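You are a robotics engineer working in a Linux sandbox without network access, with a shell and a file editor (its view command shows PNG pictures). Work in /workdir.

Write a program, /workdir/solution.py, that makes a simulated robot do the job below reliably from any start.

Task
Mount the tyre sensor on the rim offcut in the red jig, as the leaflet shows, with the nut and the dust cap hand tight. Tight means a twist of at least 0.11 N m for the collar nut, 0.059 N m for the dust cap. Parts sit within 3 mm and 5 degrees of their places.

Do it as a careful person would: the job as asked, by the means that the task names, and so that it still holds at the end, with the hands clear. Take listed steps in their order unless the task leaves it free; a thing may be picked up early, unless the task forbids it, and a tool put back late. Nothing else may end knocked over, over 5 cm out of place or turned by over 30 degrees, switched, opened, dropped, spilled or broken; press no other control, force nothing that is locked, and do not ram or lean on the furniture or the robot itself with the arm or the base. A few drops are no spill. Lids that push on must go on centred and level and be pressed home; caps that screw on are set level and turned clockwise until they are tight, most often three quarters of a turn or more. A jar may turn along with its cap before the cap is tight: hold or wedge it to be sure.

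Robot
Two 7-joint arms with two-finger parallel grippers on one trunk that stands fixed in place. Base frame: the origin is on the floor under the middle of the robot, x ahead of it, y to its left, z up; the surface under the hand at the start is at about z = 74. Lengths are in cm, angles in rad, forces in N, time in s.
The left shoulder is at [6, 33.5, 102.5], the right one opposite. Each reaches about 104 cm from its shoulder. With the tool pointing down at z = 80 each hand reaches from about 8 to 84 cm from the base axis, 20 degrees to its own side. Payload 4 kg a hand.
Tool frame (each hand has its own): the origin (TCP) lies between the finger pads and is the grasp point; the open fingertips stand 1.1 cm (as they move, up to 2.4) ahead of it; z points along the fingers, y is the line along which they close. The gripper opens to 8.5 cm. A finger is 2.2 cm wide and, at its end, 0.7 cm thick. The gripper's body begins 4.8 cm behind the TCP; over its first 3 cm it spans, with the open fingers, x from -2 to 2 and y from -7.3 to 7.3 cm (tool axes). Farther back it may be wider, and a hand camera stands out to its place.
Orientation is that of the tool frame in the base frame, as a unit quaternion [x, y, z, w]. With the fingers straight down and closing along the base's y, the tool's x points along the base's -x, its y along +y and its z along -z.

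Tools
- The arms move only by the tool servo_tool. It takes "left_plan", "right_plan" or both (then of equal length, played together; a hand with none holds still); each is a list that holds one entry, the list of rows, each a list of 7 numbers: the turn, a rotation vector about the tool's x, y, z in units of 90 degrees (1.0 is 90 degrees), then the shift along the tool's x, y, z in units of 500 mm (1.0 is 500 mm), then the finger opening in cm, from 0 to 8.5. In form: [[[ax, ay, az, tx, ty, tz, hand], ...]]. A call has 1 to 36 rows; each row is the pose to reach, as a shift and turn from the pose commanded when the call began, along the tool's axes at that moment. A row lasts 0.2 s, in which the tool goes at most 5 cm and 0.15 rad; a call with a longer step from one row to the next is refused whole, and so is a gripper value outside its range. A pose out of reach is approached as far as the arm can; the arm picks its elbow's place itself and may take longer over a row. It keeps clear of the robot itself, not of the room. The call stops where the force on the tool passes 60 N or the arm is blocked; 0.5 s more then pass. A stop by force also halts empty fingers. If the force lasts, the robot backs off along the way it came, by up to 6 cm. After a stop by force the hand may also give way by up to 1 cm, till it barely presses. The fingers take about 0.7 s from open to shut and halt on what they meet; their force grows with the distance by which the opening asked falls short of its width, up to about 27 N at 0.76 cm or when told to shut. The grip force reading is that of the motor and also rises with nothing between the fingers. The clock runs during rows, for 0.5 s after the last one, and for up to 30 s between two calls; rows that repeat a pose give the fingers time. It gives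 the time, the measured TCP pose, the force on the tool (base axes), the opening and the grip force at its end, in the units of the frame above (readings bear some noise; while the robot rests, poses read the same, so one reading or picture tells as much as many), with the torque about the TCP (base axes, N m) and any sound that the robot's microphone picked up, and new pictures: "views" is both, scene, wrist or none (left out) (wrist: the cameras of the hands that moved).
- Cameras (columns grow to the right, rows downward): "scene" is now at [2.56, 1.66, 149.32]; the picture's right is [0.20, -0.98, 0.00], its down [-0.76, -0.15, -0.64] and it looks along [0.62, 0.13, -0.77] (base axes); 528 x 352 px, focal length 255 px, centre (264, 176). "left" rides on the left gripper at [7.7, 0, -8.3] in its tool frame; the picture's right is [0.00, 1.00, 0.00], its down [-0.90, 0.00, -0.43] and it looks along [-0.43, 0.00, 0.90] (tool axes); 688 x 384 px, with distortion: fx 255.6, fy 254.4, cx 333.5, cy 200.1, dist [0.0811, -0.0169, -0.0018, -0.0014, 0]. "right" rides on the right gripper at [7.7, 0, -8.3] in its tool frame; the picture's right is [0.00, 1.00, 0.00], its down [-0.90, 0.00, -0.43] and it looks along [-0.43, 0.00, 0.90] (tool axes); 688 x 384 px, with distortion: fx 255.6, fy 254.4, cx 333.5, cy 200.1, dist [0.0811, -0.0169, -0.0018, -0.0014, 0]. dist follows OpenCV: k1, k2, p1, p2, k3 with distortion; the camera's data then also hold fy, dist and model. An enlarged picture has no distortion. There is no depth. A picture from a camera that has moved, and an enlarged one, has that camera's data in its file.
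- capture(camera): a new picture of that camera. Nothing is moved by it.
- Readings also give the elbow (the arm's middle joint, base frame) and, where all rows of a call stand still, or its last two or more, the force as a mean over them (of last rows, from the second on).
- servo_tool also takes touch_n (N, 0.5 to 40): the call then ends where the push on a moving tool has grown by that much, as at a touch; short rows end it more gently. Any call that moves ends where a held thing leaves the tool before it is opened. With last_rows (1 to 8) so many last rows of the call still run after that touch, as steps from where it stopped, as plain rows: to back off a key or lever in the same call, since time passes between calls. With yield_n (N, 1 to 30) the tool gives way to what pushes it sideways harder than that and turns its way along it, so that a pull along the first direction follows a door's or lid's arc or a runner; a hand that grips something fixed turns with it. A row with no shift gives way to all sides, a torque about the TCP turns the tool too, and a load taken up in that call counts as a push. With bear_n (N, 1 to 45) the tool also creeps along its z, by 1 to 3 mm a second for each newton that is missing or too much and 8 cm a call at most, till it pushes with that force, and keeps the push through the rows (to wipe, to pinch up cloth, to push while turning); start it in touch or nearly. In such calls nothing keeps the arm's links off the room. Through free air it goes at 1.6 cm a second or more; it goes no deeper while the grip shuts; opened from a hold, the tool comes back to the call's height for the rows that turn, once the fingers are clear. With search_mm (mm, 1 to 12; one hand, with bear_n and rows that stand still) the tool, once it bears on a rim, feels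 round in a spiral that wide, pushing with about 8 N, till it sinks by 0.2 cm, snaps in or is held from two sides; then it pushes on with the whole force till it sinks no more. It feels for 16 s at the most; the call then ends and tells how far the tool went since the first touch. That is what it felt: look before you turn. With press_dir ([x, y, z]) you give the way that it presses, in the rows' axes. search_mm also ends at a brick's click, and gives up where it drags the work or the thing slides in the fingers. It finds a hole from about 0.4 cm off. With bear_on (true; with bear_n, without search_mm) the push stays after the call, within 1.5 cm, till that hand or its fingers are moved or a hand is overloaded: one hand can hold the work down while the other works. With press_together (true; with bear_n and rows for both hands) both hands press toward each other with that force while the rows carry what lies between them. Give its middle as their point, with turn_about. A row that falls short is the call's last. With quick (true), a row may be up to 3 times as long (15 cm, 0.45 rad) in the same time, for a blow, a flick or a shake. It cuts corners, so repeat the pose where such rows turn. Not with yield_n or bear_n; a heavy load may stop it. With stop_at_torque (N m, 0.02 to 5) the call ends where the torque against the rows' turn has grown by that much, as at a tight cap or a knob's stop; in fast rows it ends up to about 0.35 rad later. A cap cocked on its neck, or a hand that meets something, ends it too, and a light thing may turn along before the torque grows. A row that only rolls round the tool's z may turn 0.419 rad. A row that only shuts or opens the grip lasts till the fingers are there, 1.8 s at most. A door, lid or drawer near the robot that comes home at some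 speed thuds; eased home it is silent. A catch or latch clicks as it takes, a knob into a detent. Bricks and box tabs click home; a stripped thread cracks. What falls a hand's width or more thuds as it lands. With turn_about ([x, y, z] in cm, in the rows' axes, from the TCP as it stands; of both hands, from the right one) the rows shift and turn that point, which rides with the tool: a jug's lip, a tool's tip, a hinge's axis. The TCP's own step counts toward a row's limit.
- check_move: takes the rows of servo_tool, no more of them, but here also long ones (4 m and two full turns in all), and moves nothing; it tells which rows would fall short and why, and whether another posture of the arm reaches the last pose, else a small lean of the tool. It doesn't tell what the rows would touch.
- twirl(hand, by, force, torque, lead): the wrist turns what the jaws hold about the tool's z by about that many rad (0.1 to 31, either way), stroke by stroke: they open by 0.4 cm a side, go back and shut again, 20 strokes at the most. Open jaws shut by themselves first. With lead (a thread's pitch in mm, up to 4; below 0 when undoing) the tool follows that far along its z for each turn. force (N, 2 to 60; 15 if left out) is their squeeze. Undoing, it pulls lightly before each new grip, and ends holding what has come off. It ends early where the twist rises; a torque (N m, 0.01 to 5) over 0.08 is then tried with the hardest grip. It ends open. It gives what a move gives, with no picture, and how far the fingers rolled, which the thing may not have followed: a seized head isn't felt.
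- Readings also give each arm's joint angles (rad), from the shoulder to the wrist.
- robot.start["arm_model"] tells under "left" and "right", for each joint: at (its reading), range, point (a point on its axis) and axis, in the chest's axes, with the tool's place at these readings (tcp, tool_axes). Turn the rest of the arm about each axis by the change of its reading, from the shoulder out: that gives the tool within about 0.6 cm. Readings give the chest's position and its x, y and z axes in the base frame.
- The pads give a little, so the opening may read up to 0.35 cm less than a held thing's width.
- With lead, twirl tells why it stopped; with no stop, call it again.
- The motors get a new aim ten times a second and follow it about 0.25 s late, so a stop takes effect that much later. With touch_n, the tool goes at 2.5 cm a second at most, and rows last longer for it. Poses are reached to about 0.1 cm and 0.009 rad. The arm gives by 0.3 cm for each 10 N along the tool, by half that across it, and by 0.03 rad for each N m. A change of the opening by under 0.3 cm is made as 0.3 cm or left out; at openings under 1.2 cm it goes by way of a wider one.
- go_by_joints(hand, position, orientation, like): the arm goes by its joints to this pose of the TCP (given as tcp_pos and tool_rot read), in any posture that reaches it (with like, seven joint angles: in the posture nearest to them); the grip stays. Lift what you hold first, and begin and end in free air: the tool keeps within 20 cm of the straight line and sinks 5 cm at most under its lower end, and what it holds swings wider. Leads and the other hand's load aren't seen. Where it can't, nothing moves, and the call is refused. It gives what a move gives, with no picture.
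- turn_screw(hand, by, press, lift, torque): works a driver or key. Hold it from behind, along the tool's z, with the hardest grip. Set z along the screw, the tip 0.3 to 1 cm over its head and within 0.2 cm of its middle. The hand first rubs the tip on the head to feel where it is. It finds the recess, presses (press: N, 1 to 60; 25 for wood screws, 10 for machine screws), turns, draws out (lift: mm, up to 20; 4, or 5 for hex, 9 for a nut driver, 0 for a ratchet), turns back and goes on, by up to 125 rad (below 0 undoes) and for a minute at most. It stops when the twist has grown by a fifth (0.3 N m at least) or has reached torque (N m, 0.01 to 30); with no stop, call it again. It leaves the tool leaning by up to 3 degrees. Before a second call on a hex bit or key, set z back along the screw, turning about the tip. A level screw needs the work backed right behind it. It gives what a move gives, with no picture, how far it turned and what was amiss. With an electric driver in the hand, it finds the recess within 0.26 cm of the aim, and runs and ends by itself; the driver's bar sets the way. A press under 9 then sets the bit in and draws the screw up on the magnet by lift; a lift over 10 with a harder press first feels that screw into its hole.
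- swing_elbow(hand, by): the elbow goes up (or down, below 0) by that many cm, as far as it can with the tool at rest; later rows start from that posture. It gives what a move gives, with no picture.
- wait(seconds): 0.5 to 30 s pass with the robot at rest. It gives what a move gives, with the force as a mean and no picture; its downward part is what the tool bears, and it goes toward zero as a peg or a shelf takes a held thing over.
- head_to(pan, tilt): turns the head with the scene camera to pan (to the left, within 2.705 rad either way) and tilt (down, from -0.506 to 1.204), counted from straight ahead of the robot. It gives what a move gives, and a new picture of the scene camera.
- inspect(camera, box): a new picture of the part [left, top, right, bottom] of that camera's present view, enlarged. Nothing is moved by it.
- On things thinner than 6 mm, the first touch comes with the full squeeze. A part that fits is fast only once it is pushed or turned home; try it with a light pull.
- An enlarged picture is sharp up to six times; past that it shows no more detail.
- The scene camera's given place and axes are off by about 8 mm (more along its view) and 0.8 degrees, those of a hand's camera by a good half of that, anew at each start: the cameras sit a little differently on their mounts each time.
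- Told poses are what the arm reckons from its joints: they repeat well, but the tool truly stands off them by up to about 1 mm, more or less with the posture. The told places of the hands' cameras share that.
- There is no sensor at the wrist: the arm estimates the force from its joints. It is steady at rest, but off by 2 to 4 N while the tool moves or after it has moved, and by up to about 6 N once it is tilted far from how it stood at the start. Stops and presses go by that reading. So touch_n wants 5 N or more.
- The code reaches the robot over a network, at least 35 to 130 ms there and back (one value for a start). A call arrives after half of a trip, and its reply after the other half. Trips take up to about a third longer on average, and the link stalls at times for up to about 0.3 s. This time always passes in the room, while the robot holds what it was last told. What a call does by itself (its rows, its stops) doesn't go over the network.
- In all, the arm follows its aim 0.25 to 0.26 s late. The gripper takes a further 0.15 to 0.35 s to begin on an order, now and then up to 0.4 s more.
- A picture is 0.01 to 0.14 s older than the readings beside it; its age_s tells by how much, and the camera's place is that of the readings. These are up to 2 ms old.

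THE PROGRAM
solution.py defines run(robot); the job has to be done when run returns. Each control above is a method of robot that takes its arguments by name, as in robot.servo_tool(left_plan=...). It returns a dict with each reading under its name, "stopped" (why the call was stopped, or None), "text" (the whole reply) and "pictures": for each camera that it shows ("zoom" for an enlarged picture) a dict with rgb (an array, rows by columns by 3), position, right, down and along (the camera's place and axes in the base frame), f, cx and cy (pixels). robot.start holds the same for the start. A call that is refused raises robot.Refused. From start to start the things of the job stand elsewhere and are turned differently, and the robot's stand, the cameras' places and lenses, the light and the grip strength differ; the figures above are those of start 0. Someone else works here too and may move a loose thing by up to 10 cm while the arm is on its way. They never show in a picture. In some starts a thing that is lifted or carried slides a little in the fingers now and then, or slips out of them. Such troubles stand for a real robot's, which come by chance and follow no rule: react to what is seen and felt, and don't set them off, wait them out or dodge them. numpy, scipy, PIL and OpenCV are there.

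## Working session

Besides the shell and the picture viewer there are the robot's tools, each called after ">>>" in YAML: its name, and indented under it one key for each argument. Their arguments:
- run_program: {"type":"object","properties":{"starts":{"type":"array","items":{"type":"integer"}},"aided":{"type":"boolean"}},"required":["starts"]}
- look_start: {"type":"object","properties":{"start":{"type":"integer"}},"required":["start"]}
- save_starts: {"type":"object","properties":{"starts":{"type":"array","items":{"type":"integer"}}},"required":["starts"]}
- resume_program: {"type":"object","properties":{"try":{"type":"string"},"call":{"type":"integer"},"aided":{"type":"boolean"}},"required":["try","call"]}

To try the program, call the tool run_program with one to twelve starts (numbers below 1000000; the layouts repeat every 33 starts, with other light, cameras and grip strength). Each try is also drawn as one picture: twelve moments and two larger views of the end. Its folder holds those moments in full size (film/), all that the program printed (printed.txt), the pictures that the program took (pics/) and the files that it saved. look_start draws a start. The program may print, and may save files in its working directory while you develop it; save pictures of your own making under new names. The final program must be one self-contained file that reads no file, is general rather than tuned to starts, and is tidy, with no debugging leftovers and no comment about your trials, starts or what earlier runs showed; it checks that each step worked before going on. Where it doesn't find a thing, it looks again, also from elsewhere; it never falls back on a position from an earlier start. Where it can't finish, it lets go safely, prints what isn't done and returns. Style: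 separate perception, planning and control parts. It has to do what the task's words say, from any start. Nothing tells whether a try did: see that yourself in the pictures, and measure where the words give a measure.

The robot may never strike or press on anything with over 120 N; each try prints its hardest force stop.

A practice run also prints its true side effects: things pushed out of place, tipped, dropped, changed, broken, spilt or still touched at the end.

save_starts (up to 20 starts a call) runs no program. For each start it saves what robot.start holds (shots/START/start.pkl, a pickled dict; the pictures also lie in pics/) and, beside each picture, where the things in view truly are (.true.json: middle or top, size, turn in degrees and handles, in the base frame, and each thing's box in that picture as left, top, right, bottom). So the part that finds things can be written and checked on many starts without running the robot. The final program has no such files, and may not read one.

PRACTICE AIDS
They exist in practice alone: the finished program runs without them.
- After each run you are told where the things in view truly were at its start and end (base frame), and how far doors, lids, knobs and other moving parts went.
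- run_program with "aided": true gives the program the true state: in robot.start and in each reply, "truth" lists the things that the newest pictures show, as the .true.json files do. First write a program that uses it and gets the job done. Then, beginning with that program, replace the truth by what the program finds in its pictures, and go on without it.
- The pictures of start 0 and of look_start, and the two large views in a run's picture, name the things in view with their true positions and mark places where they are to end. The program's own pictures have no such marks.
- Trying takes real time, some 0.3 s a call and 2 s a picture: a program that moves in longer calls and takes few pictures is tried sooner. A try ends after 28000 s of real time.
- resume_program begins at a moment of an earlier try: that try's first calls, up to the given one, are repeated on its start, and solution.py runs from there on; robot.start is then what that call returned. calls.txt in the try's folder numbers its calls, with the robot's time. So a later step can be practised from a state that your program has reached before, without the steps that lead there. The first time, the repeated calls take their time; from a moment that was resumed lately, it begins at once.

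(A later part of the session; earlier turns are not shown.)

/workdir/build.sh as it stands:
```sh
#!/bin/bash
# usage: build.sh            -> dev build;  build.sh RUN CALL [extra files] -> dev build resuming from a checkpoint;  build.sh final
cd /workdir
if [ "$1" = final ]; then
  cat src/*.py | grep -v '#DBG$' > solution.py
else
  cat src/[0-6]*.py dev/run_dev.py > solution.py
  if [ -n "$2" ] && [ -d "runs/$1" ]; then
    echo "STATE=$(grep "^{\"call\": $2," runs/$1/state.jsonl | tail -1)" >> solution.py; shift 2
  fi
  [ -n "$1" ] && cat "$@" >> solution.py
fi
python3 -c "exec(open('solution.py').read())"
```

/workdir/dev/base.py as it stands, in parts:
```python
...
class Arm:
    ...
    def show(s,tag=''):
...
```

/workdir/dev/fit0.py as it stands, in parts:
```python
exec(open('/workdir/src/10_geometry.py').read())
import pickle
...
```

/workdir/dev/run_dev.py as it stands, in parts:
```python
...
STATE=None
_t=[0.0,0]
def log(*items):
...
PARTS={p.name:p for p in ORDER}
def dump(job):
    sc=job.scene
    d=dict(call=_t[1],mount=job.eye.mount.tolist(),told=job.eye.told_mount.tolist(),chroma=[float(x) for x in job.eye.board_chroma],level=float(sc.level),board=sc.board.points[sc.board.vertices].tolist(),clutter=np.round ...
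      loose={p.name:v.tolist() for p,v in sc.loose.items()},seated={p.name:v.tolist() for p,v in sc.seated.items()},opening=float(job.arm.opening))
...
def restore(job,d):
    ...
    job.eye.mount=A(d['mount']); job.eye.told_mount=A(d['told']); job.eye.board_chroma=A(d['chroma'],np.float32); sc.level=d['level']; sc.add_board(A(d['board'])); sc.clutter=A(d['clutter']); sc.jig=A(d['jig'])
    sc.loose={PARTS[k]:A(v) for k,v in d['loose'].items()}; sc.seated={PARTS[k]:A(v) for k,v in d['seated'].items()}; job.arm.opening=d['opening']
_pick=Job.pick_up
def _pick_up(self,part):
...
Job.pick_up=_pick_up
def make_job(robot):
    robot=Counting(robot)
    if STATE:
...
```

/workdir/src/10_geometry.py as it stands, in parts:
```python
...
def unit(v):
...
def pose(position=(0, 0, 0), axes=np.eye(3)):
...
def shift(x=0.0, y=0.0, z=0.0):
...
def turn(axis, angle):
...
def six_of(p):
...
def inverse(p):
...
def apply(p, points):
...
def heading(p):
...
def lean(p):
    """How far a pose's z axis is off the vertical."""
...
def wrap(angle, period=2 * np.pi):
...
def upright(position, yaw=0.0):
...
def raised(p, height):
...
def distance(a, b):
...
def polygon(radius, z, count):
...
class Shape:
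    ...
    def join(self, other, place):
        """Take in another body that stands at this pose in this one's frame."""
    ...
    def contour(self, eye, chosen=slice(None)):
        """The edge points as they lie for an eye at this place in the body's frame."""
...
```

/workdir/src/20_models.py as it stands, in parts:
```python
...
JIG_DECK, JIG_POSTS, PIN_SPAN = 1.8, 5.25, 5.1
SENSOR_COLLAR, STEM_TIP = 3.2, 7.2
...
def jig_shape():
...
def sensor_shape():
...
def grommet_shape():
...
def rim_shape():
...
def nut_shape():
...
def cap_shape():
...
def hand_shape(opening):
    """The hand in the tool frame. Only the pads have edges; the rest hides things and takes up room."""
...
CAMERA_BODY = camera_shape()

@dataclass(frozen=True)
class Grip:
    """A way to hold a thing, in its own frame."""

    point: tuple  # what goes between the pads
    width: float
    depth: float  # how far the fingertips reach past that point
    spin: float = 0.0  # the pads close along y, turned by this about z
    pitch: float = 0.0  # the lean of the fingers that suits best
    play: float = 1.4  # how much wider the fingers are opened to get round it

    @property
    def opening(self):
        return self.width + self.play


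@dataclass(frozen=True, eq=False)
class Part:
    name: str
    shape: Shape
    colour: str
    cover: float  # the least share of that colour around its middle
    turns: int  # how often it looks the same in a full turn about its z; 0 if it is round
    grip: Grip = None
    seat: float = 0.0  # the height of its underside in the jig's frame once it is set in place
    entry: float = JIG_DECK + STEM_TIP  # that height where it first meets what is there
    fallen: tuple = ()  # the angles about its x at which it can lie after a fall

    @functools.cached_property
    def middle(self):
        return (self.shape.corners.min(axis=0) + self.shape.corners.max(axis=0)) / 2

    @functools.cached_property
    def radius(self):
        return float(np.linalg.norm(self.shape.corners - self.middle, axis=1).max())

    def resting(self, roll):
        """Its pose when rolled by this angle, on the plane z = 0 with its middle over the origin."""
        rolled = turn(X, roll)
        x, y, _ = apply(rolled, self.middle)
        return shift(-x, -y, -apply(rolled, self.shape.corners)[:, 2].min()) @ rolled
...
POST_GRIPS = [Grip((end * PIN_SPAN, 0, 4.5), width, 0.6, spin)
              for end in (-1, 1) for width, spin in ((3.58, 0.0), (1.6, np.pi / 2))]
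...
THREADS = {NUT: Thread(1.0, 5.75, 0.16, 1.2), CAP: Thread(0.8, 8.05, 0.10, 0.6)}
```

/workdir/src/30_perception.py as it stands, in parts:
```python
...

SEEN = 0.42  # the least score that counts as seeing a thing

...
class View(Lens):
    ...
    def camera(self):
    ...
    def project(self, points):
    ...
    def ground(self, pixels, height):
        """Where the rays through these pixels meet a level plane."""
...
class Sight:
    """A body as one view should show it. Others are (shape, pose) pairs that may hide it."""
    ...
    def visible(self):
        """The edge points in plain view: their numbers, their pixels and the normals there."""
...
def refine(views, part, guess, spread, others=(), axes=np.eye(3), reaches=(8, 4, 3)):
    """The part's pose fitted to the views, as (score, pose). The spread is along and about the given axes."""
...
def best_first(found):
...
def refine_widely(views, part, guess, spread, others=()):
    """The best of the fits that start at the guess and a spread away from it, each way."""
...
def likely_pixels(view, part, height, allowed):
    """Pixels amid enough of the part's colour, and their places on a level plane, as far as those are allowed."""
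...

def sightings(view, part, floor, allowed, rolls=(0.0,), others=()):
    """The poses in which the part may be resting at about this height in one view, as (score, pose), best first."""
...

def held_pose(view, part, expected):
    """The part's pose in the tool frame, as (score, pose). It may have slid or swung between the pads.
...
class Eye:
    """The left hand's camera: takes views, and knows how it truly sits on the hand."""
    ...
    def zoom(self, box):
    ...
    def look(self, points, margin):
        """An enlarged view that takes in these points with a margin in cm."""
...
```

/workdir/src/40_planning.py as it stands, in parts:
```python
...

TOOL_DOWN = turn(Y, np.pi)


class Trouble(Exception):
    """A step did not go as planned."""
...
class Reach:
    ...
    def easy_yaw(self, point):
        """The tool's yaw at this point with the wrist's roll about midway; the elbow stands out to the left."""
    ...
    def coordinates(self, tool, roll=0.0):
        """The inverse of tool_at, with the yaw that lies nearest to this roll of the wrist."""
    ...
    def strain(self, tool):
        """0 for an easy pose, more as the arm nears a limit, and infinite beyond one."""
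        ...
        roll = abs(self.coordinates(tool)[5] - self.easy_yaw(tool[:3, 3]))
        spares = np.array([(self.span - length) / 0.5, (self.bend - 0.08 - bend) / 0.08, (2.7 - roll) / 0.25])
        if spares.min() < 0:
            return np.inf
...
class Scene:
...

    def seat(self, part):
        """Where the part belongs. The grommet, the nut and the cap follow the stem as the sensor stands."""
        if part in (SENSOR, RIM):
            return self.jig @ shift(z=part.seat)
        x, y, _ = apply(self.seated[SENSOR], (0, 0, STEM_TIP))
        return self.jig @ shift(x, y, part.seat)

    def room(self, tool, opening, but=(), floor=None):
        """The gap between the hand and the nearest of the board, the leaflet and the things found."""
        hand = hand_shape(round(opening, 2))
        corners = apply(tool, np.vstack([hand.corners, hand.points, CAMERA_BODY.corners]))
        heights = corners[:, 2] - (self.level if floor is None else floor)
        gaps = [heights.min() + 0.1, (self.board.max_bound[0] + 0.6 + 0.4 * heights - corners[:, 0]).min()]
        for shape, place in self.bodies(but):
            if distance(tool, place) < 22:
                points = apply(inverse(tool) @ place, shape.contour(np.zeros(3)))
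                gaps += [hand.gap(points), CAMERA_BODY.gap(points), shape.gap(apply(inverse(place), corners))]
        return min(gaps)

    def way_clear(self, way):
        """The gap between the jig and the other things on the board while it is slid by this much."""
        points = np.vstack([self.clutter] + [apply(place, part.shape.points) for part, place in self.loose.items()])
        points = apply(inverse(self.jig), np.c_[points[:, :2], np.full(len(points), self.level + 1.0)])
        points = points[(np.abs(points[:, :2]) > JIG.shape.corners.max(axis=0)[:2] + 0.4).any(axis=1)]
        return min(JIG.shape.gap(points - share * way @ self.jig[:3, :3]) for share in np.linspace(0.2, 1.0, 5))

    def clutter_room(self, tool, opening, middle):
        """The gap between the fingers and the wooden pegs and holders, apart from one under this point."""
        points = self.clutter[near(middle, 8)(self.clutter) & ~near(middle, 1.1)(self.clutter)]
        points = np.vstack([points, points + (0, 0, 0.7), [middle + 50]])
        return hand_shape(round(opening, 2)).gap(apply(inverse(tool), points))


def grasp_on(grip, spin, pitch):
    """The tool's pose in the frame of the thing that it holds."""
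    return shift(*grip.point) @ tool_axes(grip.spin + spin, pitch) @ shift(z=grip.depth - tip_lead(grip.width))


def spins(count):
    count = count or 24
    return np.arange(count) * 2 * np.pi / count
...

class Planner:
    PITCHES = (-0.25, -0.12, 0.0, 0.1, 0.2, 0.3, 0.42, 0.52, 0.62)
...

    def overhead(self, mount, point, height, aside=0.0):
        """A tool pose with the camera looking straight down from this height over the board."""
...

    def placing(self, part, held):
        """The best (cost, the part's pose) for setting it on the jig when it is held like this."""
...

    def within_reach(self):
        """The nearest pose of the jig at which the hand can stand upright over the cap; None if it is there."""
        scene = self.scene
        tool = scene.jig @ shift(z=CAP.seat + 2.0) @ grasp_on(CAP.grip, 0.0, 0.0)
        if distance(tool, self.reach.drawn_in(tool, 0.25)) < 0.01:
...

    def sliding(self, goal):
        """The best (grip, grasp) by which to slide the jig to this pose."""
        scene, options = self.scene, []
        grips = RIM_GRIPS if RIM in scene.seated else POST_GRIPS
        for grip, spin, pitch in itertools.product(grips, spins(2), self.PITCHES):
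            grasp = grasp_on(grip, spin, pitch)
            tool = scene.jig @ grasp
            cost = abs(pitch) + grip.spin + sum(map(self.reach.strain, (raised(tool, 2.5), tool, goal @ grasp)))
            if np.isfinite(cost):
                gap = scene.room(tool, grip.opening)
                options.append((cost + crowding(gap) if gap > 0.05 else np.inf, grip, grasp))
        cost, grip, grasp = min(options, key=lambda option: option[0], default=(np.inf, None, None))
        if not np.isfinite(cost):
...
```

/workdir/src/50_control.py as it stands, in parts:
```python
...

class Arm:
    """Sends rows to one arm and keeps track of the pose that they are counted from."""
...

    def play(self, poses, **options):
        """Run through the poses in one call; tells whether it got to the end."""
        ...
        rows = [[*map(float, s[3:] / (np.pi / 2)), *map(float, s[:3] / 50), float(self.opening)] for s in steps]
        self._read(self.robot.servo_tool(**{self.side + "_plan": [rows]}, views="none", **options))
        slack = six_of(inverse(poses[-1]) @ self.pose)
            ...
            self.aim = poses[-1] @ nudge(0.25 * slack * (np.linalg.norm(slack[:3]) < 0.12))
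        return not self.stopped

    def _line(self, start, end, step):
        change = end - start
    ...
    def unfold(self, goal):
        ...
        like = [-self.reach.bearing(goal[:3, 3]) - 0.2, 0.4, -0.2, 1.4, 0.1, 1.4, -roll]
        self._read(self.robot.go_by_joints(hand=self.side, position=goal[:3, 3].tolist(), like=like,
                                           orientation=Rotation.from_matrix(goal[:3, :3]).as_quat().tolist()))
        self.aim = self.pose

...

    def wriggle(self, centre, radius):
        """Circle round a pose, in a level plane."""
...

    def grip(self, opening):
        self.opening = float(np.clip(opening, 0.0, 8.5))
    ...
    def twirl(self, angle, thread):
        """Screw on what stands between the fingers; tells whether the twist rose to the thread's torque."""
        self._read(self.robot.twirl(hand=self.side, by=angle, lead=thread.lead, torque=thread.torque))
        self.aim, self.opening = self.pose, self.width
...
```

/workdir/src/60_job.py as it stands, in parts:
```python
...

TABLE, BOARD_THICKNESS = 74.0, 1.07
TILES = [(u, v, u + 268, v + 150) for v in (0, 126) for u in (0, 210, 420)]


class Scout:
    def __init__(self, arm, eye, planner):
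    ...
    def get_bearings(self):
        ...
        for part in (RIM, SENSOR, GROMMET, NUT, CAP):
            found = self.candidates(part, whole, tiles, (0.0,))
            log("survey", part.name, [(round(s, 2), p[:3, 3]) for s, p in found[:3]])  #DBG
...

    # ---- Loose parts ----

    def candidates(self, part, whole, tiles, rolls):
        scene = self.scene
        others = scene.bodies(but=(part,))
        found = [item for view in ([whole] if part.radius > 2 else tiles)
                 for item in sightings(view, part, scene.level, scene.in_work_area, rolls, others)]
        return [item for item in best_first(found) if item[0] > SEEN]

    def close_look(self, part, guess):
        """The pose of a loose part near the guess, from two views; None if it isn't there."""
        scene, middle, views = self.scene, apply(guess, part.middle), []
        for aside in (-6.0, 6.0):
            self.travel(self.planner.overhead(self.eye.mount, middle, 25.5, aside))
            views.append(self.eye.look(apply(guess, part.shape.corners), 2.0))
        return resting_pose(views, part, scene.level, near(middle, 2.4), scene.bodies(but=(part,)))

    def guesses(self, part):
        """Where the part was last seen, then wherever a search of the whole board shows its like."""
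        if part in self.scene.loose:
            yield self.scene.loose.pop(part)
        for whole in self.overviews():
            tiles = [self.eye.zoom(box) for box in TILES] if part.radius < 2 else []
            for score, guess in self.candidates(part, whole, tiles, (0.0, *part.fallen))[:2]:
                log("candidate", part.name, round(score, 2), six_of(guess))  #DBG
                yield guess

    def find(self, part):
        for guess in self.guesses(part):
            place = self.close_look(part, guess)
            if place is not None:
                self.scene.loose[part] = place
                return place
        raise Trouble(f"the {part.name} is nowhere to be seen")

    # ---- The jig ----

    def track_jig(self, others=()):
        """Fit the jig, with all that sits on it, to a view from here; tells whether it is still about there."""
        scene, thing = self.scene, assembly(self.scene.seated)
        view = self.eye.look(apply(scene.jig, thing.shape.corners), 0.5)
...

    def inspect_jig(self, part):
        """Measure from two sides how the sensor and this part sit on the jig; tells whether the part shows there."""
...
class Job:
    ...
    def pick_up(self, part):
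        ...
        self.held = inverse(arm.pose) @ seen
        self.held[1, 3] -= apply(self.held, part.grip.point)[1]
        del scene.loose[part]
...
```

```bash
cd /workdir; cp -r src src_v1; python3 - <<'EOF'
# ---------------- models
p='src/20_models.py'; s=open(p).read()
a=s.index('@dataclass(frozen=True)\nclass Grip'); b=s.index('POST_GRIPS')
s=s[:a]+'''@dataclass(frozen=True)
class Grip:
    """A way to hold a thing, in its own frame."""

    point: tuple  # what goes between the pads
    width: float
    depth: float  # how far the fingertips reach past that point
    spin: float = 0.0  # the pads close along y, turned by this about z
    pitch: float = 0.0  # the lean of the fingers that suits best
    play: float = 1.4  # how much wider the fingers are opened to get round it
    shut: float = 0.0  # the opening that is asked for to hold it

    @property
    def opening(self):
        return self.width + self.play


@dataclass(frozen=True, eq=False)
class Part:
    name: str
    shape: Shape
    colour: str
    cover: float  # the least share of that colour around its middle
    turns: int  # how often it looks the same in a full turn about its z; 0 if it is round
    grips: tuple = ()  # the best one first
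    seat: float = 0.0  # the height of its underside in the jig's frame once it is set in place
    entry: float = JIG_DECK + STEM_TIP  # that height where it first meets what is there
    fallen: tuple = ()  # the angles about its x at which it can lie after a fall

    @functools.cached_property
    def middle(self):
        return (self.shape.corners.min(axis=0) + self.shape.corners.max(axis=0)) / 2

    @functools.cached_property
    def radius(self):
        return float(np.linalg.norm(self.shape.corners - self.middle, axis=1).max())

    @property
    def small(self):
        return self.radius < 2

    @property
    def flat_tilts(self):
        """The turns from upright in which it can rest on a level top."""
        return [turn(X, roll) for roll in (0.0, *self.fallen)]

    @property
    def all_tilts(self):
        """Turns from upright that are spread over all the ways in which it may lean on something."""
        if self.small:
            return [turn(X, roll) for roll in np.linspace(0, np.pi, 10)]
        return [turn(axis, angle) for angle in np.arange(0.3, 1.6, 0.3)
                for axis in polygon(1.0, 0.0, int(18 * np.sin(angle)) + 1)]

    def resting(self, tilt):
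        """Its pose with this tilt, on the plane z = 0 with its middle over the origin."""
        x, y, _ = apply(tilt, self.middle)
        return shift(-x, -y, -apply(tilt, self.shape.corners)[:, 2].min()) @ tilt

    def yaws(self, tilt):
        """The headings to try when looking for it."""
        turns = self.turns if abs(tilt[2, 2]) > 0.99 else 1
        step = min(0.26, 2 * self.shape.spacing / self.radius)
        return np.arange(0, 2 * np.pi / turns, step) if turns else [0.0]

    def tidied(self, place):
        """A measured pose without a lean that is only noise; a small part that does lean gets a level x axis."""
        if lean(place) < 0.1:
            axes = turn(Z, heading(place))
        elif self.small:
            axes = turn(Z, np.arctan2(place[0, 2], -place[1, 2])) @ turn(X, lean(place))
        else:
            return place
        return shift(*apply(place, self.middle)) @ axes @ shift(*-self.middle)


JIG = Part("jig", jig_shape(), "red", 0.35, 1)
SENSOR = Part("sensor", sensor_shape(), "black", 0.22, 2,
              (Grip((0, 0, 2.0), 1.38, 0.7), Grip((0, 0, 1.5), 6.62, 0.0, spin=np.pi / 2)),
              seat=JIG_DECK, entry=3.19, fallen=(np.pi / 2,))
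GROMMET = Part("grommet", grommet_shape(), "orange", 0.25, 0,
               (Grip((0, 0, 0.12), 1.9, 0.35, pitch=0.3), Grip((0, 0, 0.5), 1.32, 0.17, shut=1.2)),
               seat=JIG_DECK + SENSOR_COLLAR, fallen=(np.pi,))
RIM = Part("rim", rim_shape(), "grey", 0.6, 1,
           tuple(Grip((x, 0.41, 0.3), 5.57, depth, play=1.9) for x in (0.0, -3.5, 3.5) for depth in (0.55, 0.22)),
           seat=JIG_POSTS, fallen=(-1.57, -2.82))
NUT = Part("collar nut", nut_shape(), "grey", 0.25, 6,
           (Grip((0, 0, 1.25), 1.41, 0.5, pitch=0.2), Grip((0, 0, 1.0), 1.41, 0.0), Grip((0, 0, 0.1), 1.89, 0.4)),
           seat=6.38, fallen=(1.71, np.pi))
CAP = Part("dust cap", cap_shape(), "green", 0.35, 0,
           (Grip((0, 0, 0.9), 1.29, 0.45, pitch=0.1), Grip((0, 0, 0.75), 1.29, -0.05)),
           seat=8.23, fallen=(np.pi / 2, np.pi))
ORDER = (SENSOR, GROMMET, RIM, NUT, CAP)

'''+s[b:]
open(p,'w').write(s)

# ---------------- perception
p='src/30_perception.py'; s=open(p).read()
a=s.index('def sightings('); b=s.index('def held_pose(')
s=s[:a]+'''def likenesses(view, part, floor, allowed, tilts):
    """Rough poses in which the part may be resting at about this height in one view, as (score, pose), best first."""
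    pixels, points, shrink = likely_pixels(view, part, floor + part.middle[2], allowed)
    cells = np.unique(np.floor((points[:, :2] - points[:1, :2]) / 5 + 0.5), axis=0, return_inverse=True)[1].ravel()
    found = []
    for cell, tilt in itertools.product(np.unique(cells), tilts):
        spots, centre, rest = pixels[cells == cell], points[cells == cell].mean(axis=0), part.resting(tilt)
        lift = apply(rest, part.middle)[2]
        anchor = spots[np.argmin(np.linalg.norm(points[cells == cell] - centre, axis=1))]
        best = (0.0,)
        for yaw in part.yaws(tilt):
            place = shift(*view.ground([anchor], floor + lift)[0]) @ upright((0, 0, -lift), yaw) @ rest
            scores = Sight(view, part.shape, place).scores(spots - anchor, shrink)
            best = max(best, (scores.max(), yaw, scores.argmax()))
        if best[0] > 0:
            middle = view.ground([spots[best[2]]], floor + lift)[0]
            found.append((best[0], shift(*middle) @ upright((0, 0, -lift), best[1]) @ rest))
    return best_first(found)


def sharpened(views, part, place, spread, others):
    """A fit that starts from a rough pose."""
    reach = int(np.clip(3 * Sight(views[0], part.shape, place).shrink(), 4, 16))
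    return refine(views, part, place, spread, others, reaches=(reach, reach // 2 + 1, 3))


def sightings(view, part, floor, allowed, tilts=(np.eye(4),), others=()):
    """The best of the likenesses, fitted to the view."""
    return best_first(sharpened([view], part, place, (0.3, 0.3, 0.3, 0.02, 0.02, 0.1), others)
                      for _, place in likenesses(view, part, floor, allowed, tilts)[:4])


def near(point, radius):
    return lambda points: np.linalg.norm((points - point)[:, :2], axis=1) < radius


def ranged(view, other, part, place):
    """The pose moved along one view's line of sight to where the other view shows it best."""
    middle, sight = apply(place, part.middle), Sight(other, part.shape, place)
    slides = np.outer(np.arange(-3.0, 3.0, part.shape.spacing), unit(middle - view.camera[:3, 3]))
    scores = sight.scores(other.project(middle + slides) - other.project(middle), sight.shrink())
    return shift(*slides[scores.argmax()]) @ place


def stereo_poses(views, part, guesses, others):
    """Rough poses from the first of two views, fitted to both, as (merit, score, pose).

    The merit grows with the length of edge that a pose explains, so a part is not taken to lie upside down
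    merely because less of it would then show.
    """
    found = []
    for _, place in guesses:
        score, place = sharpened(views, part, ranged(*views, part, place), (0.3, 0.3, 0.3, 0.15, 0.15, 0.15), others)
        score, place = refine(views, part, place, (0.2, 0.2, 0.2, 0.05, 0.05, 0.05), others)
        edges = sum(len(Sight(view, part.shape, place, (view.hand, *others)).visible()[0]) for view in views)
        found.append(((score - SEEN) * edges, score, place))
    return found


def resting_pose(views, part, floors, allowed, others):
    """The part's pose in two views from different sides, or None. It may lie at any of these heights, or lean."""
    found = []
    for floor, tilt, pair in itertools.product(floors, part.flat_tilts, (views, views[::-1])):
        found += stereo_poses(pair, part, likenesses(pair[0], part, floor, allowed, [tilt])[:2], others)
    _, score, place = best_first(found)[0] if found else (0, 0, None)
    log("  flat", part.name, [(round(m), round(s, 2), six_of(raised(p, -floors[0]))) for m, s, p in best_first(found)[:1]])  #DBG
    if score < CLEARLY_SEEN:
        for floor, pair in zip(floors * 2, itertools.cycle((views, views[::-1]))):
            found += stereo_poses(pair, part, likenesses(pair[0], part, floor, allowed, part.all_tilts)[:6], others)
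        _, score, place = best_first(found)[0] if found else (0, 0, None)
        log("  leaning", part.name, [(round(m), round(s, 2), six_of(raised(p, -floors[0]))) for m, s, p in best_first(found)[:2]])  #DBG
    return part.tidied(place) if score > SEEN + 0.1 else None


'''+s[b:]
s=s.replace('SEEN = 0.42  # the least score that counts as seeing a thing','SEEN, CLEARLY_SEEN = 0.42, 0.7  # the least score that counts as seeing a thing, and one that leaves no doubt')
s=s.replace('def held_pose(view, part, expected):','def held_pose(view, part, grip, expected):').replace('part.grip.point','grip.point')
open(p,'w').write(s)

# ---------------- planning
p='src/40_planning.py'; s=open(p).read()
s=s.replace('''        spares = np.array([(self.span - length) / 0.5, (self.bend - 0.08 - bend) / 0.08, (2.7 - roll) / 0.25])
''','''        spares = np.array([(self.span - length) / 0.5, (length - 30) / 8,
                           (self.bend - 0.08 - bend) / 0.08, (2.7 - roll) / 0.25])
''')
a=s.index('    def seat(self, part):'); b=s.index('    def way_clear')
s=s[:a]+'''    def seat(self, part):
        """Where the part belongs. All follow the stem as the sensor stands, the rim as far as its pins let it."""
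        if part is SENSOR:
            return self.jig @ shift(z=part.seat)
        x, y, _ = 0.7 * self.seated[GROMMET][:3, 3] if part is RIM else apply(self.seated[SENSOR], (0, 0, STEM_TIP))
        return self.jig @ shift(x, y, part.seat)

    def in_place(self, part, place):
        """Whether a part that stands like this is at its place on the jig, screwed down or not."""
        inner = inverse(self.jig) @ place
        lowest = THREADS[part].home if part in THREADS else part.seat
        off = inner[:3, 3] - (0, 0, np.clip(inner[2, 3], lowest, part.seat))
        square = part.small or abs(wrap(heading(inner), 2 * np.pi / part.turns)) < 0.07
        return np.linalg.norm(off) < 0.28 and lean(inner) < 0.08 and square

    def floors(self, point):
        """The heights at which a part may have come to rest near this point."""
        on_jig = np.linalg.norm((point - self.jig[:3, 3])[:2]) < 13
        return [self.level + height for height in ((0.0, 2.5, 5.5) if on_jig else (0.0,))]

    def room(self, tool, opening, but=()):
        """The gap between the hand and the nearest of the board, the table, the leaflet and the things found."""
        hand = hand_shape(round(opening, 2))
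        corners = apply(tool, np.vstack([hand.corners, hand.points, CAMERA_BODY.corners]))
        heights = corners[:, 2] - self.level
        heights += BOARD_THICKNESS * (self.beyond_board(corners) > 0.5)
        bulk = np.linalg.norm(corners - tool[:3, 3], axis=1) > 4.5
        gaps = [(heights - 0.7 * bulk).min(), (self.board.max_bound[0] + 0.6 + 0.4 * heights - corners[:, 0]).min()]
        for shape, place in self.bodies(but):
            if distance(tool, place) < 22:
                points = apply(inverse(tool) @ place, shape.contour(np.zeros(3)))
                gaps += [hand.gap(points), CAMERA_BODY.gap(points), shape.gap(apply(inverse(place), corners))]
        return min(gaps)

    def free_spots(self, part):
        """Places on the board with bare room all round."""
        spots = np.mgrid[40:80:2.0, -20:50:2.0, :1].reshape(3, -1).T + (0, 0, self.level)
        taken = np.vstack([self.clutter] + [apply(place, shape.points[::5]) for shape, place in self.bodies((part,))])
        gaps = np.linalg.norm(spots[:, None, :2] - taken[:, :2], axis=2).min(axis=1)
        return spots[(gaps > part.radius + 4.0) & (self.beyond_board(spots) < -part.radius - 1.5)]

'''+s[b:]
a=s.index('class Planner:'); b=s.index('    def overhead')
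s=s[:a]+'''def cheapest(options):
    """The (cost, ...) tuple with the least cost, or None if none is possible."""
    return min((option for option in options if np.isfinite(option[0])), key=lambda option: option[0], default=None)


class Planner:
    PITCHES = np.arange(-31, 32) / 10

    def __init__(self, reach, scene):
        self.reach, self.scene = reach, scene
        self.tried = []  # the tool's poses at the grasps so far; one that did not do is not repeated if it can be helped

'''+s[b:]
a=s.index('    def placing('); b=s.index('    def within_reach')
s=s[:a]+'''    def cost_at(self, tool, grip, rise, but, least=0.05):
        """How hard it is to come down to this pose from so high above, and to work the fingers there."""
        cost = self.reach.strain(tool) + self.reach.strain(raised(tool, rise)) if tool[2, 2] < -0.5 else np.inf
        if not np.isfinite(cost):
            return cost
        gap = min(self.scene.room(tool, opening, but) for opening in (grip.width, grip.opening))
        return cost + crowding(gap) if gap > least else np.inf

    def placing(self, part, grip, held):
        """The best (cost, the part's pose) for setting it on the jig when it is held like this, or None."""
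        targets = [self.scene.seat(part) @ turn(Z, spin) for spin in spins(0 if part.small else part.turns)]
        if held[2, 2] > -0.8:
            return None
        rise = part.entry + 1.0 - part.seat
        return cheapest((self.cost_at(target @ inverse(held), grip, rise, (part,), -0.15), target) for target in targets)

    def parking(self, part, grip, held):
        """The best (cost, the part's pose) for laying it on the board, as near to upright as can be, or None."""
        spots = self.scene.free_spots(part)
        ease = np.abs(np.linalg.norm((spots - self.reach.shoulder)[:, :2], axis=1) - 52)
        ease += 0.3 * np.linalg.norm(spots - self.scene.jig[:3, 3], axis=1)
        options = []
        for spot, tilt, yaw in itertools.product(spots[np.argsort(ease)[:5:4]], part.flat_tilts, spins(12)):
            for spin in spins(4) if part.small and lean(tilt) > 0 else [0.0]:
                target = upright(spot, yaw) @ part.resting(tilt) @ turn(Z, spin)
                cost = self.cost_at(target @ inverse(held), grip, 3.0, (part,), 0.0)
                options.append((cost + 8 + 4 * lean(tilt), target))
        return cheapest(options)

    def grasps(self, part, place):
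        """The ways to get the fingers round a part that lies at this place, as (cost, grip, grasp)."""
        middle, points = apply(place, part.middle), part.shape.contour(np.zeros(3))
        count = 24 if part.small and lean(place) > 0.1 else part.turns * (1 + (part is RIM))
        for rank, grip in enumerate(part.grips):
            for spin, pitch in itertools.product(spins(count), self.PITCHES):
                grasp = grasp_on(grip, spin, pitch)
                tool = place @ grasp
                if tool[2, 2] > -0.5 or abs(tool[2, 1]) > (0.1 if part.small else 0.7):
                    continue
                if hand_shape(grip.width).gap(apply(inverse(grasp), points)) < -0.13:
                    continue
                cost = 1.5 * min(rank, 2) + 3 * abs(pitch - grip.pitch) + self.cost_at(tool, grip, 3.0, (part,))
                if np.isfinite(cost):
                    cost += crowding(self.scene.clutter_room(tool, grip.opening, middle))
                    cost += sum(np.abs(tool - earlier).max() < 0.25 for earlier in self.tried)
                    yield cost, grip, grasp

    def taking(self, part, place):
        """The best (grip, grasp) on a part: one by which it can be set on the jig, or else be laid down better."""
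        grasps = sorted(self.grasps(part, place), key=lambda option: option[0])
        for onward in (self.placing, self.parking):
            options = []
            for cost, grip, grasp in grasps:
                step = onward(part, grip, inverse(grasp))
                options += [(cost + step[0], grip, grasp)] if step else []
                if len(options) >= 10:
                    break
            if options:
                _, grip, grasp = cheapest(options)
                self.tried.append(place @ grasp)
                return grip, grasp
        raise Trouble(f"there is no way to take the {part.name}")

'''+s[b:]
s=s.replace('grasp_on(CAP.grip, 0.0, 0.0)','grasp_on(CAP.grips[0], 0.0, 0.0)')
a=s.index('    def sliding(')
s=s[:a]+'''    def sliding(self, goal):
        """The best (grip, grasp) by which to slide the jig to this pose."""
        options = []
        for grip in RIM_GRIPS if RIM in self.scene.seated else POST_GRIPS:
            for spin, pitch in itertools.product(spins(2), self.PITCHES):
                grasp = grasp_on(grip, spin, pitch)
                cost = self.cost_at(self.scene.jig @ grasp, grip, 2.5, (RIM,) if grip in RIM_GRIPS else (), -0.03)
                options.append((cost + 2 * abs(pitch) + grip.spin + self.reach.strain(goal @ grasp), grip, grasp))
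        if not cheapest(options):
            raise Trouble("the jig is out of reach")
        return cheapest(options)[1:]
'''
s=s.replace('TOOL_DOWN = turn(Y, np.pi)\n','TOOL_DOWN = turn(Y, np.pi)\nTABLE, BOARD_THICKNESS = 74.0, 1.07\n')
open(p,'w').write(s)

# ---------------- control
p='src/50_control.py'; s=open(p).read()
s=s.replace('''    def play(self, poses, **options):''','''    def _call(self, control, **arguments):
        try:
            self._read(getattr(self.robot, control)(**arguments))
        except self.robot.Refused as refusal:
            raise Trouble(f"a move was refused: {refusal}") from refusal

    def play(self, poses, **options):''')
s=s.replace('''        self._read(self.robot.servo_tool(**{self.side + "_plan": [rows]}, views="none", **options))''','''        self._call("servo_tool", **{self.side + "_plan": [rows]}, views="none", **options)''')
s=s.replace('''        return not self.stopped

    def _line''','''        if "left the tool" in (self.stopped or ""):
            raise Dropped("a part slipped out of the fingers")
        return not self.stopped

    def _line''')
s=s.replace('''        self._read(self.robot.go_by_joints(hand=self.side, position=goal[:3, 3].tolist(), like=like,
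                                           orientation=Rotation.from_matrix(goal[:3, :3]).as_quat().tolist()))
''','''        self._call("go_by_joints", hand=self.side, position=goal[:3, 3].tolist(), like=like,
                   orientation=Rotation.from_matrix(goal[:3, :3]).as_quat().tolist())
''')
s=s.replace('''        self._read(self.robot.twirl(hand=self.side, by=angle, lead=thread.lead, torque=thread.torque))''','''        self._call("twirl", hand=self.side, by=angle, lead=thread.lead, torque=thread.torque)''')
a=s.index('    def wriggle'); b=s.index('    def grip(')
s=s[:a]+s[b:]
s=s.replace('''class Arm:''','''class Dropped(Trouble):
    """What the fingers held has left them."""


class Arm:''')
open(p,'w').write(s)
EOF
python3 - <<'EOF'
p='/workdir/src/60_job.py'; s=open(p).read()
s=s.replace('TABLE, BOARD_THICKNESS = 74.0, 1.07\n','')
s=s.replace('self.candidates(part, whole, tiles, (0.0,))','self.candidates(part, whole, tiles, part.flat_tilts[:1])')
a=s.index('    # ---- Loose parts'); b=s.index('    # ---- The jig')
s=s[:a]+'''    # ---- Loose parts ----

    def candidates(self, part, whole, tiles, tilts):
        scene = self.scene
        others = scene.bodies(but=(part,))
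        found = [item for view in (tiles if part.small else [whole])
                 for item in sightings(view, part, scene.level, scene.in_work_area, tilts, others)]
        return [item for item in best_first(found) if item[0] > SEEN]

    def close_look(self, part, middle, radius):
        """The pose of a loose part whose middle is within this radius of a point, or None if it isn't there."""
        scene, views = self.scene, []
        floors = scene.floors(middle)
        for aside in (-6.0, 6.0):
            self.travel(self.planner.overhead(self.eye.mount, middle, 25.5, aside))
            views.append(self.eye.look([(*middle[:2], floor) for floor in floors], radius + 0.8 * part.radius))
        return resting_pose(views, part, floors, near(middle, radius), scene.bodies(but=(part,)))

    def spots(self, part):
        """Where to look, and how far around: where the part was last, then wherever the board shows its like."""
        scene = self.scene
        if part in scene.loose:
            yield apply(scene.loose.pop(part), part.middle), 2.4
        for count, whole in enumerate(self.overviews()):
            tiles = [self.eye.zoom(box) for box in TILES] if part.small else []
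            for score, guess in self.candidates(part, whole, tiles, part.flat_tilts)[:2]:
                log("candidate", part.name, round(score, 2), six_of(guess))  #DBG
                yield apply(guess, part.middle), 2.4
            if count % 3 == 0:
                yield scene.jig[:3, 3], 9.0

    def find(self, part):
        for middle, radius in self.spots(part):
            place = self.close_look(part, middle, radius)
            if place is not None and radius > 3:
                place = self.close_look(part, apply(place, part.middle), 2.4)
            if place is not None:
                self.scene.loose[part] = place
                if len(self.scene.floors(place[:3, 3])) > 1:
                    self.track_jig([(part.shape, place)])
                return place
        raise Trouble(f"the {part.name} is nowhere to be seen")

'''+s[b:]
a=s.index('    def inspect_jig'); 
s=s[:a]+'''    def view_jig(self):
        """Views of the jig and of the stem from two sides, with the jig's pose fitted to them."""
        scene = self.scene
        for _ in range(2):
            wide, close = [], []
            for roll in (-0.9, 0.9):
                self.travel(self.planner.around(apply(scene.jig, (0, 0, 5.0)), roll, 0.0, 11.5))
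                wide.append(self.eye.look(apply(scene.jig, JIG.shape.corners), 0.3))
                close.append(self.eye.look(apply(scene.jig, [(0, 0, 4.5), (0, 0, 9.7)]), 1.2))
            score, jig = refine_widely(wide, JIG, scene.jig, (0.1, 0.1, 0.01, 0, 0, 0.02), scene.bodies(but=(JIG,)))
            log("  inspect jig", round(score, 2), six_of(inverse(scene.jig) @ jig))  #DBG
            if score > SEEN - 0.15 * (RIM in scene.seated):
                scene.jig = raised(jig, scene.level - jig[2, 3])
                return wide, close
            self.find_jig()
        raise Trouble("the jig can't be made out")

    def inspect_jig(self, part):
        """Measure how this part, the sensor and the rim sit on the jig; tells whether the part shows there."""
        scene, scores = self.scene, {}
        wide, close = self.view_jig()
        for member, inner in reversed(scene.seated.items()):
            if member is part or not member.small:
                spread = (0.1, 0.1, 0.15 if member is part else 0.01, 0.02, 0.02, 0.5 if member is NUT else 0.01)
                scores[member], place = refine_widely(wide if member is RIM else wide + close, member,
                                                      scene.jig @ inner, spread, scene.bodies(but=(member,)))
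                if scores[member] > SEEN:
                    scene.seated[member] = inverse(scene.jig) @ place
                log("  check", member.name, round(scores[member], 2), six_of(inverse(scene.jig) @ place))  #DBG
        return scores[part] > SEEN + 0.1


# ======================================================================================
# Handling: takes, carries, sets down and tightens.
# ======================================================================================


@dataclass
class Load:
    """What the fingers hold."""

    part: Part
    grip: Grip
    held: np.ndarray  # its pose in the tool frame


class Handler:
    def __init__(self, scout):
        self.scout, self.arm, self.eye = scout, scout.arm, scout.eye
        self.planner, self.scene = scout.planner, scout.scene
        self.load = None

    def lower(self, tool, force=7.0):
        """Feel down to a pose; gives the height left to go. A stop with nothing in the way is tried again."""
        for _ in range(3):
            before = self.arm.pose[2, 3]
            if self.arm.feel(tool, force) or before - self.arm.pose[2, 3] < 0.1 or self.arm.force[2] > force:
                break
        log("  lowered", round(self.arm.pose[2, 3] - tool[2, 3], 2), self.arm.force)  #DBG
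        return self.arm.pose[2, 3] - tool[2, 3]

    def take_hold(self, tool, grip, name):
        """From just above, bring the open fingers down round a thing and shut them on it."""
        if self.lower(tool) > 0.2:
            raise Trouble(f"the fingers met something on the way to the {name}")
        self.arm.grip(grip.shut)
        log("  gripped", self.arm.width, six_of(inverse(tool) @ self.arm.pose), self.arm.force)  #DBG
        if abs(self.arm.width - grip.width) > 0.3:
            raise Trouble(f"the fingers did not close on the {name}")

    def let_go(self, opening):
        self.load = None
        self.arm.grip(opening)
        self.arm.move(raised(self.arm.aim, 3.0), step=1.0)

    def slide_jig(self, goal):
        arm, scene = self.arm, self.scene
        grip, grasp = self.planner.sliding(goal)
        log("slide jig", six_of(inverse(scene.jig) @ goal), grip, arm.reach.coordinates(scene.jig @ grasp))  #DBG
        arm.opening = grip.opening
        self.scout.travel(raised(scene.jig @ grasp, 3.0))
        if self.scout.track_jig():
            self.take_hold(scene.jig @ grasp, grip, JIG.name)
            arm.feel(goal @ grasp, 25.0, step=0.25)
            scene.jig = upright((*(arm.pose @ inverse(grasp))[:2, 3], scene.level), heading(goal))
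            self.let_go(grip.opening)
        if not self.scout.track_jig():
            self.scout.find_jig()

    def pick_up(self, part):
        arm, place = self.arm, self.scene.loose[part]
        grip, grasp = self.planner.taking(part, place)
        log("taking", part.name, part.grips.index(grip), six_of(place), arm.reach.coordinates(place @ grasp))  #DBG
        arm.opening = grip.opening
        self.scout.travel(raised(place @ grasp, 4.0 if part is SENSOR else 3.0))
        view = self.eye.look(apply(place, part.shape.corners), 0.8)
        score, seen = refine([view], part, place, (0.15, 0.15, 0.01, 0, 0, 0.03), self.scene.bodies(but=(part,)),
                             reaches=(12, 6, 3))
        log("  pre-grasp", round(score, 2), six_of(inverse(place) @ seen))  #DBG
        if score < SEEN:
            raise Trouble(f"the {part.name} is no longer where it was")
        self.take_hold(seen @ grasp, grip, part.name)
        held = inverse(arm.pose) @ seen
        self.load = Load(part, grip, shift(y=-apply(held, grip.point)[1]) @ held)
        del self.scene.loose[part]
        arm.move(raised(arm.aim, 2.5), step=0.5)

    def sight_load(self):
        """Measure anew how the part lies in the fingers."""
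        load = self.load
        view = self.eye.look(apply(self.arm.pose @ load.held, load.part.shape.corners), 0.7)
        score, held = held_pose(view, load.part, load.grip, load.held)
        if score > SEEN:
            load.held = held
        elif self.arm.width < load.grip.width / 3 or score < SEEN / 2:
            raise Dropped(f"the {load.part.name} is not in the fingers")

    def sight_jig(self):
        return self.scout.track_jig([(self.load.part.shape, self.arm.pose @ self.load.held)])

    def bring_over(self, inner):
        """Hold the part just over the jig, to go to this pose in its frame; tells whether the jig is still there."""
        arm, scene, load = self.arm, self.scene, self.load
        part = load.part

        def hover():
            return raised(scene.jig @ inner @ inverse(load.held), part.entry + 0.5 - part.seat)

        height = max(scene.level + scene.TRAVEL, hover()[2, 3] + 1.5)
        lookout = raised(hover(), height - hover()[2, 3])
        if part is RIM:
            lookout = lookout @ shift(y=11.0 * np.sign((arm.reach.shoulder - lookout[:3, 3]) @ lookout[:3, 1]))
        self.scout.travel(lookout)
        self.sight_load()
        if not self.sight_jig():
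            return False
        if part is RIM:
            self.scout.travel(raised(hover(), height - hover()[2, 3]))
        for _ in range(3):
            before = hover()
            arm.move(raised(before, 1.0), before, step=1.5, settle=True)
            self.sight_load()
            if part is not RIM and not self.sight_jig():
                return False
            if distance(before, hover()) < 0.1:
                break
        arm.move(hover(), settle=True)
        return True

    def work_in(self, goal, reach):
        """Lower the part till it rests, and where it catches try again around there; gives the height left to go."""
        arm = self.arm
        for count, (along, across) in enumerate(SEARCH):
            aim = shift(*reach * (along * np.cross(Z, goal[:3, 1]) + across * goal[:3, 1])) @ goal
            if count:
                arm.move(raised(arm.aim, 0.5), raised(aim, arm.aim[2, 3] + 0.5 - aim[2, 3]), step=0.3, settle=True)
            left = self.lower(raised(aim, -0.5)) - 0.5
            log("  part above its seat by", round(left, 2), (arm.pose - goal)[:2, 3])  #DBG
            if left < 0.25:
                break
        return left

    def set_on_jig(self):
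        """Put what the fingers hold into its place; tells whether it could be let go there."""
        scene, load = self.scene, self.load
        part = load.part
        for reach in (0.1, 0.17, 0.1, 0.3):
            plan = self.planner.placing(part, load.grip, load.held)
            if plan is None:
                break
            log("placing", part.name, round(plan[0], 2), self.arm.reach.coordinates(plan[1] @ inverse(load.held)))  #DBG
            inner = inverse(scene.jig) @ plan[1]
            if not self.bring_over(inner):
                self.scout.find_jig()
                continue
            goal = scene.jig @ inner @ inverse(load.held)
            left = self.work_in(goal, reach)
            if left < 0.25 or part.small and left < part.entry - part.seat - 0.5:
                scene.seated[part] = inner
                self.let_go(load.grip.opening)
                return True
            self.arm.move(raised(self.arm.aim, part.entry + 0.5 - part.seat - left), step=0.5)
        return False

    def put_down(self):
        """Lay what the fingers hold on a bare spot of the board."""
        load = self.load
        plan = self.planner.parking(load.part, load.grip, load.held)
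        if plan is None:
            raise Trouble(f"there is nowhere to put the {load.part.name} down")
        target = plan[1]
        log("parking", load.part.name, six_of(target), self.arm.reach.coordinates(target @ inverse(load.held)))  #DBG
        self.scout.travel(raised(target @ inverse(load.held), 2.5))
        self.sight_load()
        self.arm.move(raised(target @ inverse(load.held), 1.5), step=1.0, settle=True)
        self.lower(raised(target @ inverse(load.held), -1.0))
        self.scene.loose[load.part] = target
        self.let_go(load.grip.opening)

    def tighten(self, part):
        arm, scene, thread, grip = self.arm, self.scene, THREADS[part], part.grips[0]
        axis = scene.seat(part)[:3, 3]
        height = max(scene.seated[part][2, 3], thread.home)

        def tool(roll=0.0):
            return shift(*axis[:2], scene.level + height) @ grasp_on(grip, arm.reach.easy_yaw(axis) + roll, 0.0)

        arm.opening = grip.opening
        self.scout.travel(raised(tool(), 2.0))
        if self.lower(tool()) > 0.2:
            raise Trouble(f"the fingers met something on the way to the {part.name}")
        for _ in range(6):
            tight = arm.twirl(4 * np.pi, thread)
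            log("  twirl", arm.stopped, six_of(inverse(tool()) @ arm.pose)[:3])  #DBG
            height = thread.home if tight else max(height - thread.lead / 5, thread.home)
            arm.move(tool(), settle=True)
            if tight:
                break
        else:
            raise Trouble(f"the {part.name} does not get tight")
        arm.grip(0.0)
        widths = [arm.width]
        for roll in np.arange(0.2, thread.snug + 0.1, 0.2):
            arm.move(tool(-roll))
            widths.append(arm.width)
            if arm.width > min(widths) + 0.1:
                break
        log("  snug", widths)  #DBG
        scene.seated[part][2, 3] = thread.home
        self.let_go(grip.opening)


# ======================================================================================
# The job.
# ======================================================================================


class Job:
    TRIES = 8

    def __init__(self, robot):
        self.robot = robot
        self.arm = Arm(robot, "left")
        self.eye = Eye(robot, self.arm)
        self.scene = Scene(TABLE + BOARD_THICKNESS)
        self.planner = Planner(self.arm.reach, self.scene)
        self.scout = Scout(self.arm, self.eye, self.planner)
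        self.handler = Handler(self.scout)
        self.drawn = np.zeros(3)  # how far the jig has been slid to get it within reach

    def make_room(self):
        """The left arm does the work, so the right one goes aside."""
        right = Arm(self.robot, "right")
        start = right.aim
        right.play([shift(-1.6 * k, -3.4 * k, 0.4 * k) @ start @ turn(Z, 0.1 * k) for k in range(1, 6)])
        return True

    def survey(self):
        with contextlib.suppress(Trouble):
            self.arm.unfold(next(self.planner.stations(self.eye.mount)))
        self.scout.get_bearings()
        return True

    def slide_jig(self, goal):
        before = self.scene.jig
        self.handler.slide_jig(goal)
        if distance(self.scene.jig, goal) < distance(before, goal):
            self.drawn += (self.scene.jig - before)[:3, 3]

    def mount(self, part):
        """One try at getting a part into its place and making it fast; tells whether it is."""
        scene, handler = self.scene, self.handler
        goal = self.planner.within_reach()
        if goal is not None:
            self.slide_jig(goal)
            return False
        if part in scene.seated:
            scene.loose[part] = scene.jig @ scene.seated.pop(part)
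        if scene.in_place(part, self.scout.find(part)):
            scene.seated[part] = inverse(scene.jig) @ scene.loose.pop(part)
        else:
            handler.pick_up(part)
            if not handler.set_on_jig():
                handler.put_down()
                return False
        if part in THREADS:
            handler.tighten(part)
        if not (self.scout.inspect_jig(part) and scene.in_place(part, scene.jig @ scene.seated[part])):
            raise Trouble(f"the {part.name} does not sit in its place")
        if part in THREADS and scene.seated[part][2, 3] > THREADS[part].home + 0.25:
            raise Trouble(f"the {part.name} is not screwed home")
        return True

    def put_jig_back(self):
        if np.linalg.norm(self.drawn) > 4.0:
            self.slide_jig(shift(*-self.drawn) @ self.scene.jig)
        return np.linalg.norm(self.drawn) <= 4.0

    def free_hand(self, trouble):
        """After a step went wrong: lay down what is still held, open the fingers and lift them clear."""
        arm, handler = self.arm, self.handler
        if handler.load and not isinstance(trouble, Dropped):
            with contextlib.suppress(Trouble):
                handler.put_down()
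        if handler.load:
            self.scene.loose[handler.load.part] = arm.pose @ handler.load.held
        with contextlib.suppress(Trouble):
            handler.let_go(arm.width + 1.0)

    def persist(self, step):
        """Do a step till it tells that it is done; gives what stood in its way if it never does."""
        trouble = "it took too many tries"
        for _ in range(self.TRIES):
            try:
                if step():
                    return None
            except Trouble as mishap:
                log("TROUBLE", mishap, self.arm.width, self.arm.pose[:3, 3])  #DBG
                trouble = str(mishap)
                self.free_hand(mishap)
        return trouble

    def do(self):
        steps = {"move the right arm aside": self.make_room, "find the jig": self.survey}
        for part in ORDER:
            steps[f"{'tighten' if part in THREADS else 'fit'} the {part.name}"] = functools.partial(self.mount, part)
        steps["put the jig back"] = self.put_jig_back
        steps = self.remaining(steps)  #DBG
        for done, step in enumerate(steps.values()):
            trouble = self.persist(step)
            log("STEP", list(steps)[done], trouble)  #DBG
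            if trouble:
                print(f"Stopped, as {trouble}. Not done: {', '.join(list(steps)[done:])}.")
                break
        with contextlib.suppress(Trouble):
            self.scout.travel(raised(self.arm.aim, 8.0))
'''
s=s.replace('''class Scout:''','''SEARCH = [(0, 0), (1, 0), (-1, 0), (0, 1), (0, -1), (0.8, 0.8), (-0.8, -0.8), (0.8, -0.8), (-0.8, 0.8)]


class Scout:''',1).replace('''210, 420)]


SEARCH''','''210, 420)]
SEARCH''')
open(p,'w').write(s)
p='/workdir/src/10_geometry.py'; s=open(p).read()
s='import contextlib\n'+s
open(p,'w').write(s)

p='/workdir/dev/run_dev.py'; s=open(p).read()
a=s.index('_pick=Job.pick_up'); b=s.index('def make_job')
s=s[:a]+'''_mount=Job.mount
def _mount2(self,part):
    dump(self); return _mount(self,part)
Job.mount=_mount2
def _remaining(self,steps):
    if not STATE: return steps
    n=2+STATE['step']
    return dict(list(steps.items())[n:])
Job.remaining=_remaining
'''+s[b:]
s=s.replace('def dump(job):','def dump(job,part):').replace('dump(self); return _mount','dump(self,part); return _mount').replace("d=dict(call=_t[1],","d=dict(call=_t[1],step=ORDER.index(part),drawn=job.drawn.tolist(),")
s=s.replace("job.arm.opening=d['opening']","job.arm.opening=d['opening']; job.drawn=A(d.get('drawn',[0.,0,0])); d.setdefault('step',len(d['seated']))")
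open(p,'w').write(s)
EOF
./build.sh; cat dev/t6.py | head -20
```

```text
exec(open('/workdir/dev/load.py').read())
import re
def setup(run):
    n=int(run.split('start')[1]); eye=fake_eye(n)
    l=[l for l in open(f'runs/{run}/log.txt') if l.startswith('calibrated')][-1]
    a,b=[np.array(x.split(),float) for x in re.findall(r'\[(.*?)\]',l)]
    eye.mount=eye.told_mount@nudge(a)
    d=f'runs/{run}/pics/'
    eye.balance(View(picture(sorted(glob.glob(d+'*_left.png'))[1]),eye,5.0))
    return eye,nudge(b),d
if __name__=='__main__':
  for run,part,ns,c in (('026_start1',GROMMET,(63,65),(68,-12)),('026_start1',RIM,(94,96),(70.9,26)),('026_start1',SENSOR,(30,32),(60,24))):
    eye,jig,d=setup(run); t=time.time()
    vs=[View(picture(d+'%03d_zoom.png'%n),eye,3.0) for n in ns]
    resting_pose(vs,part,jig[2,3],near(np.r_[c,76],2.4),()); print(time.time()-t)
```

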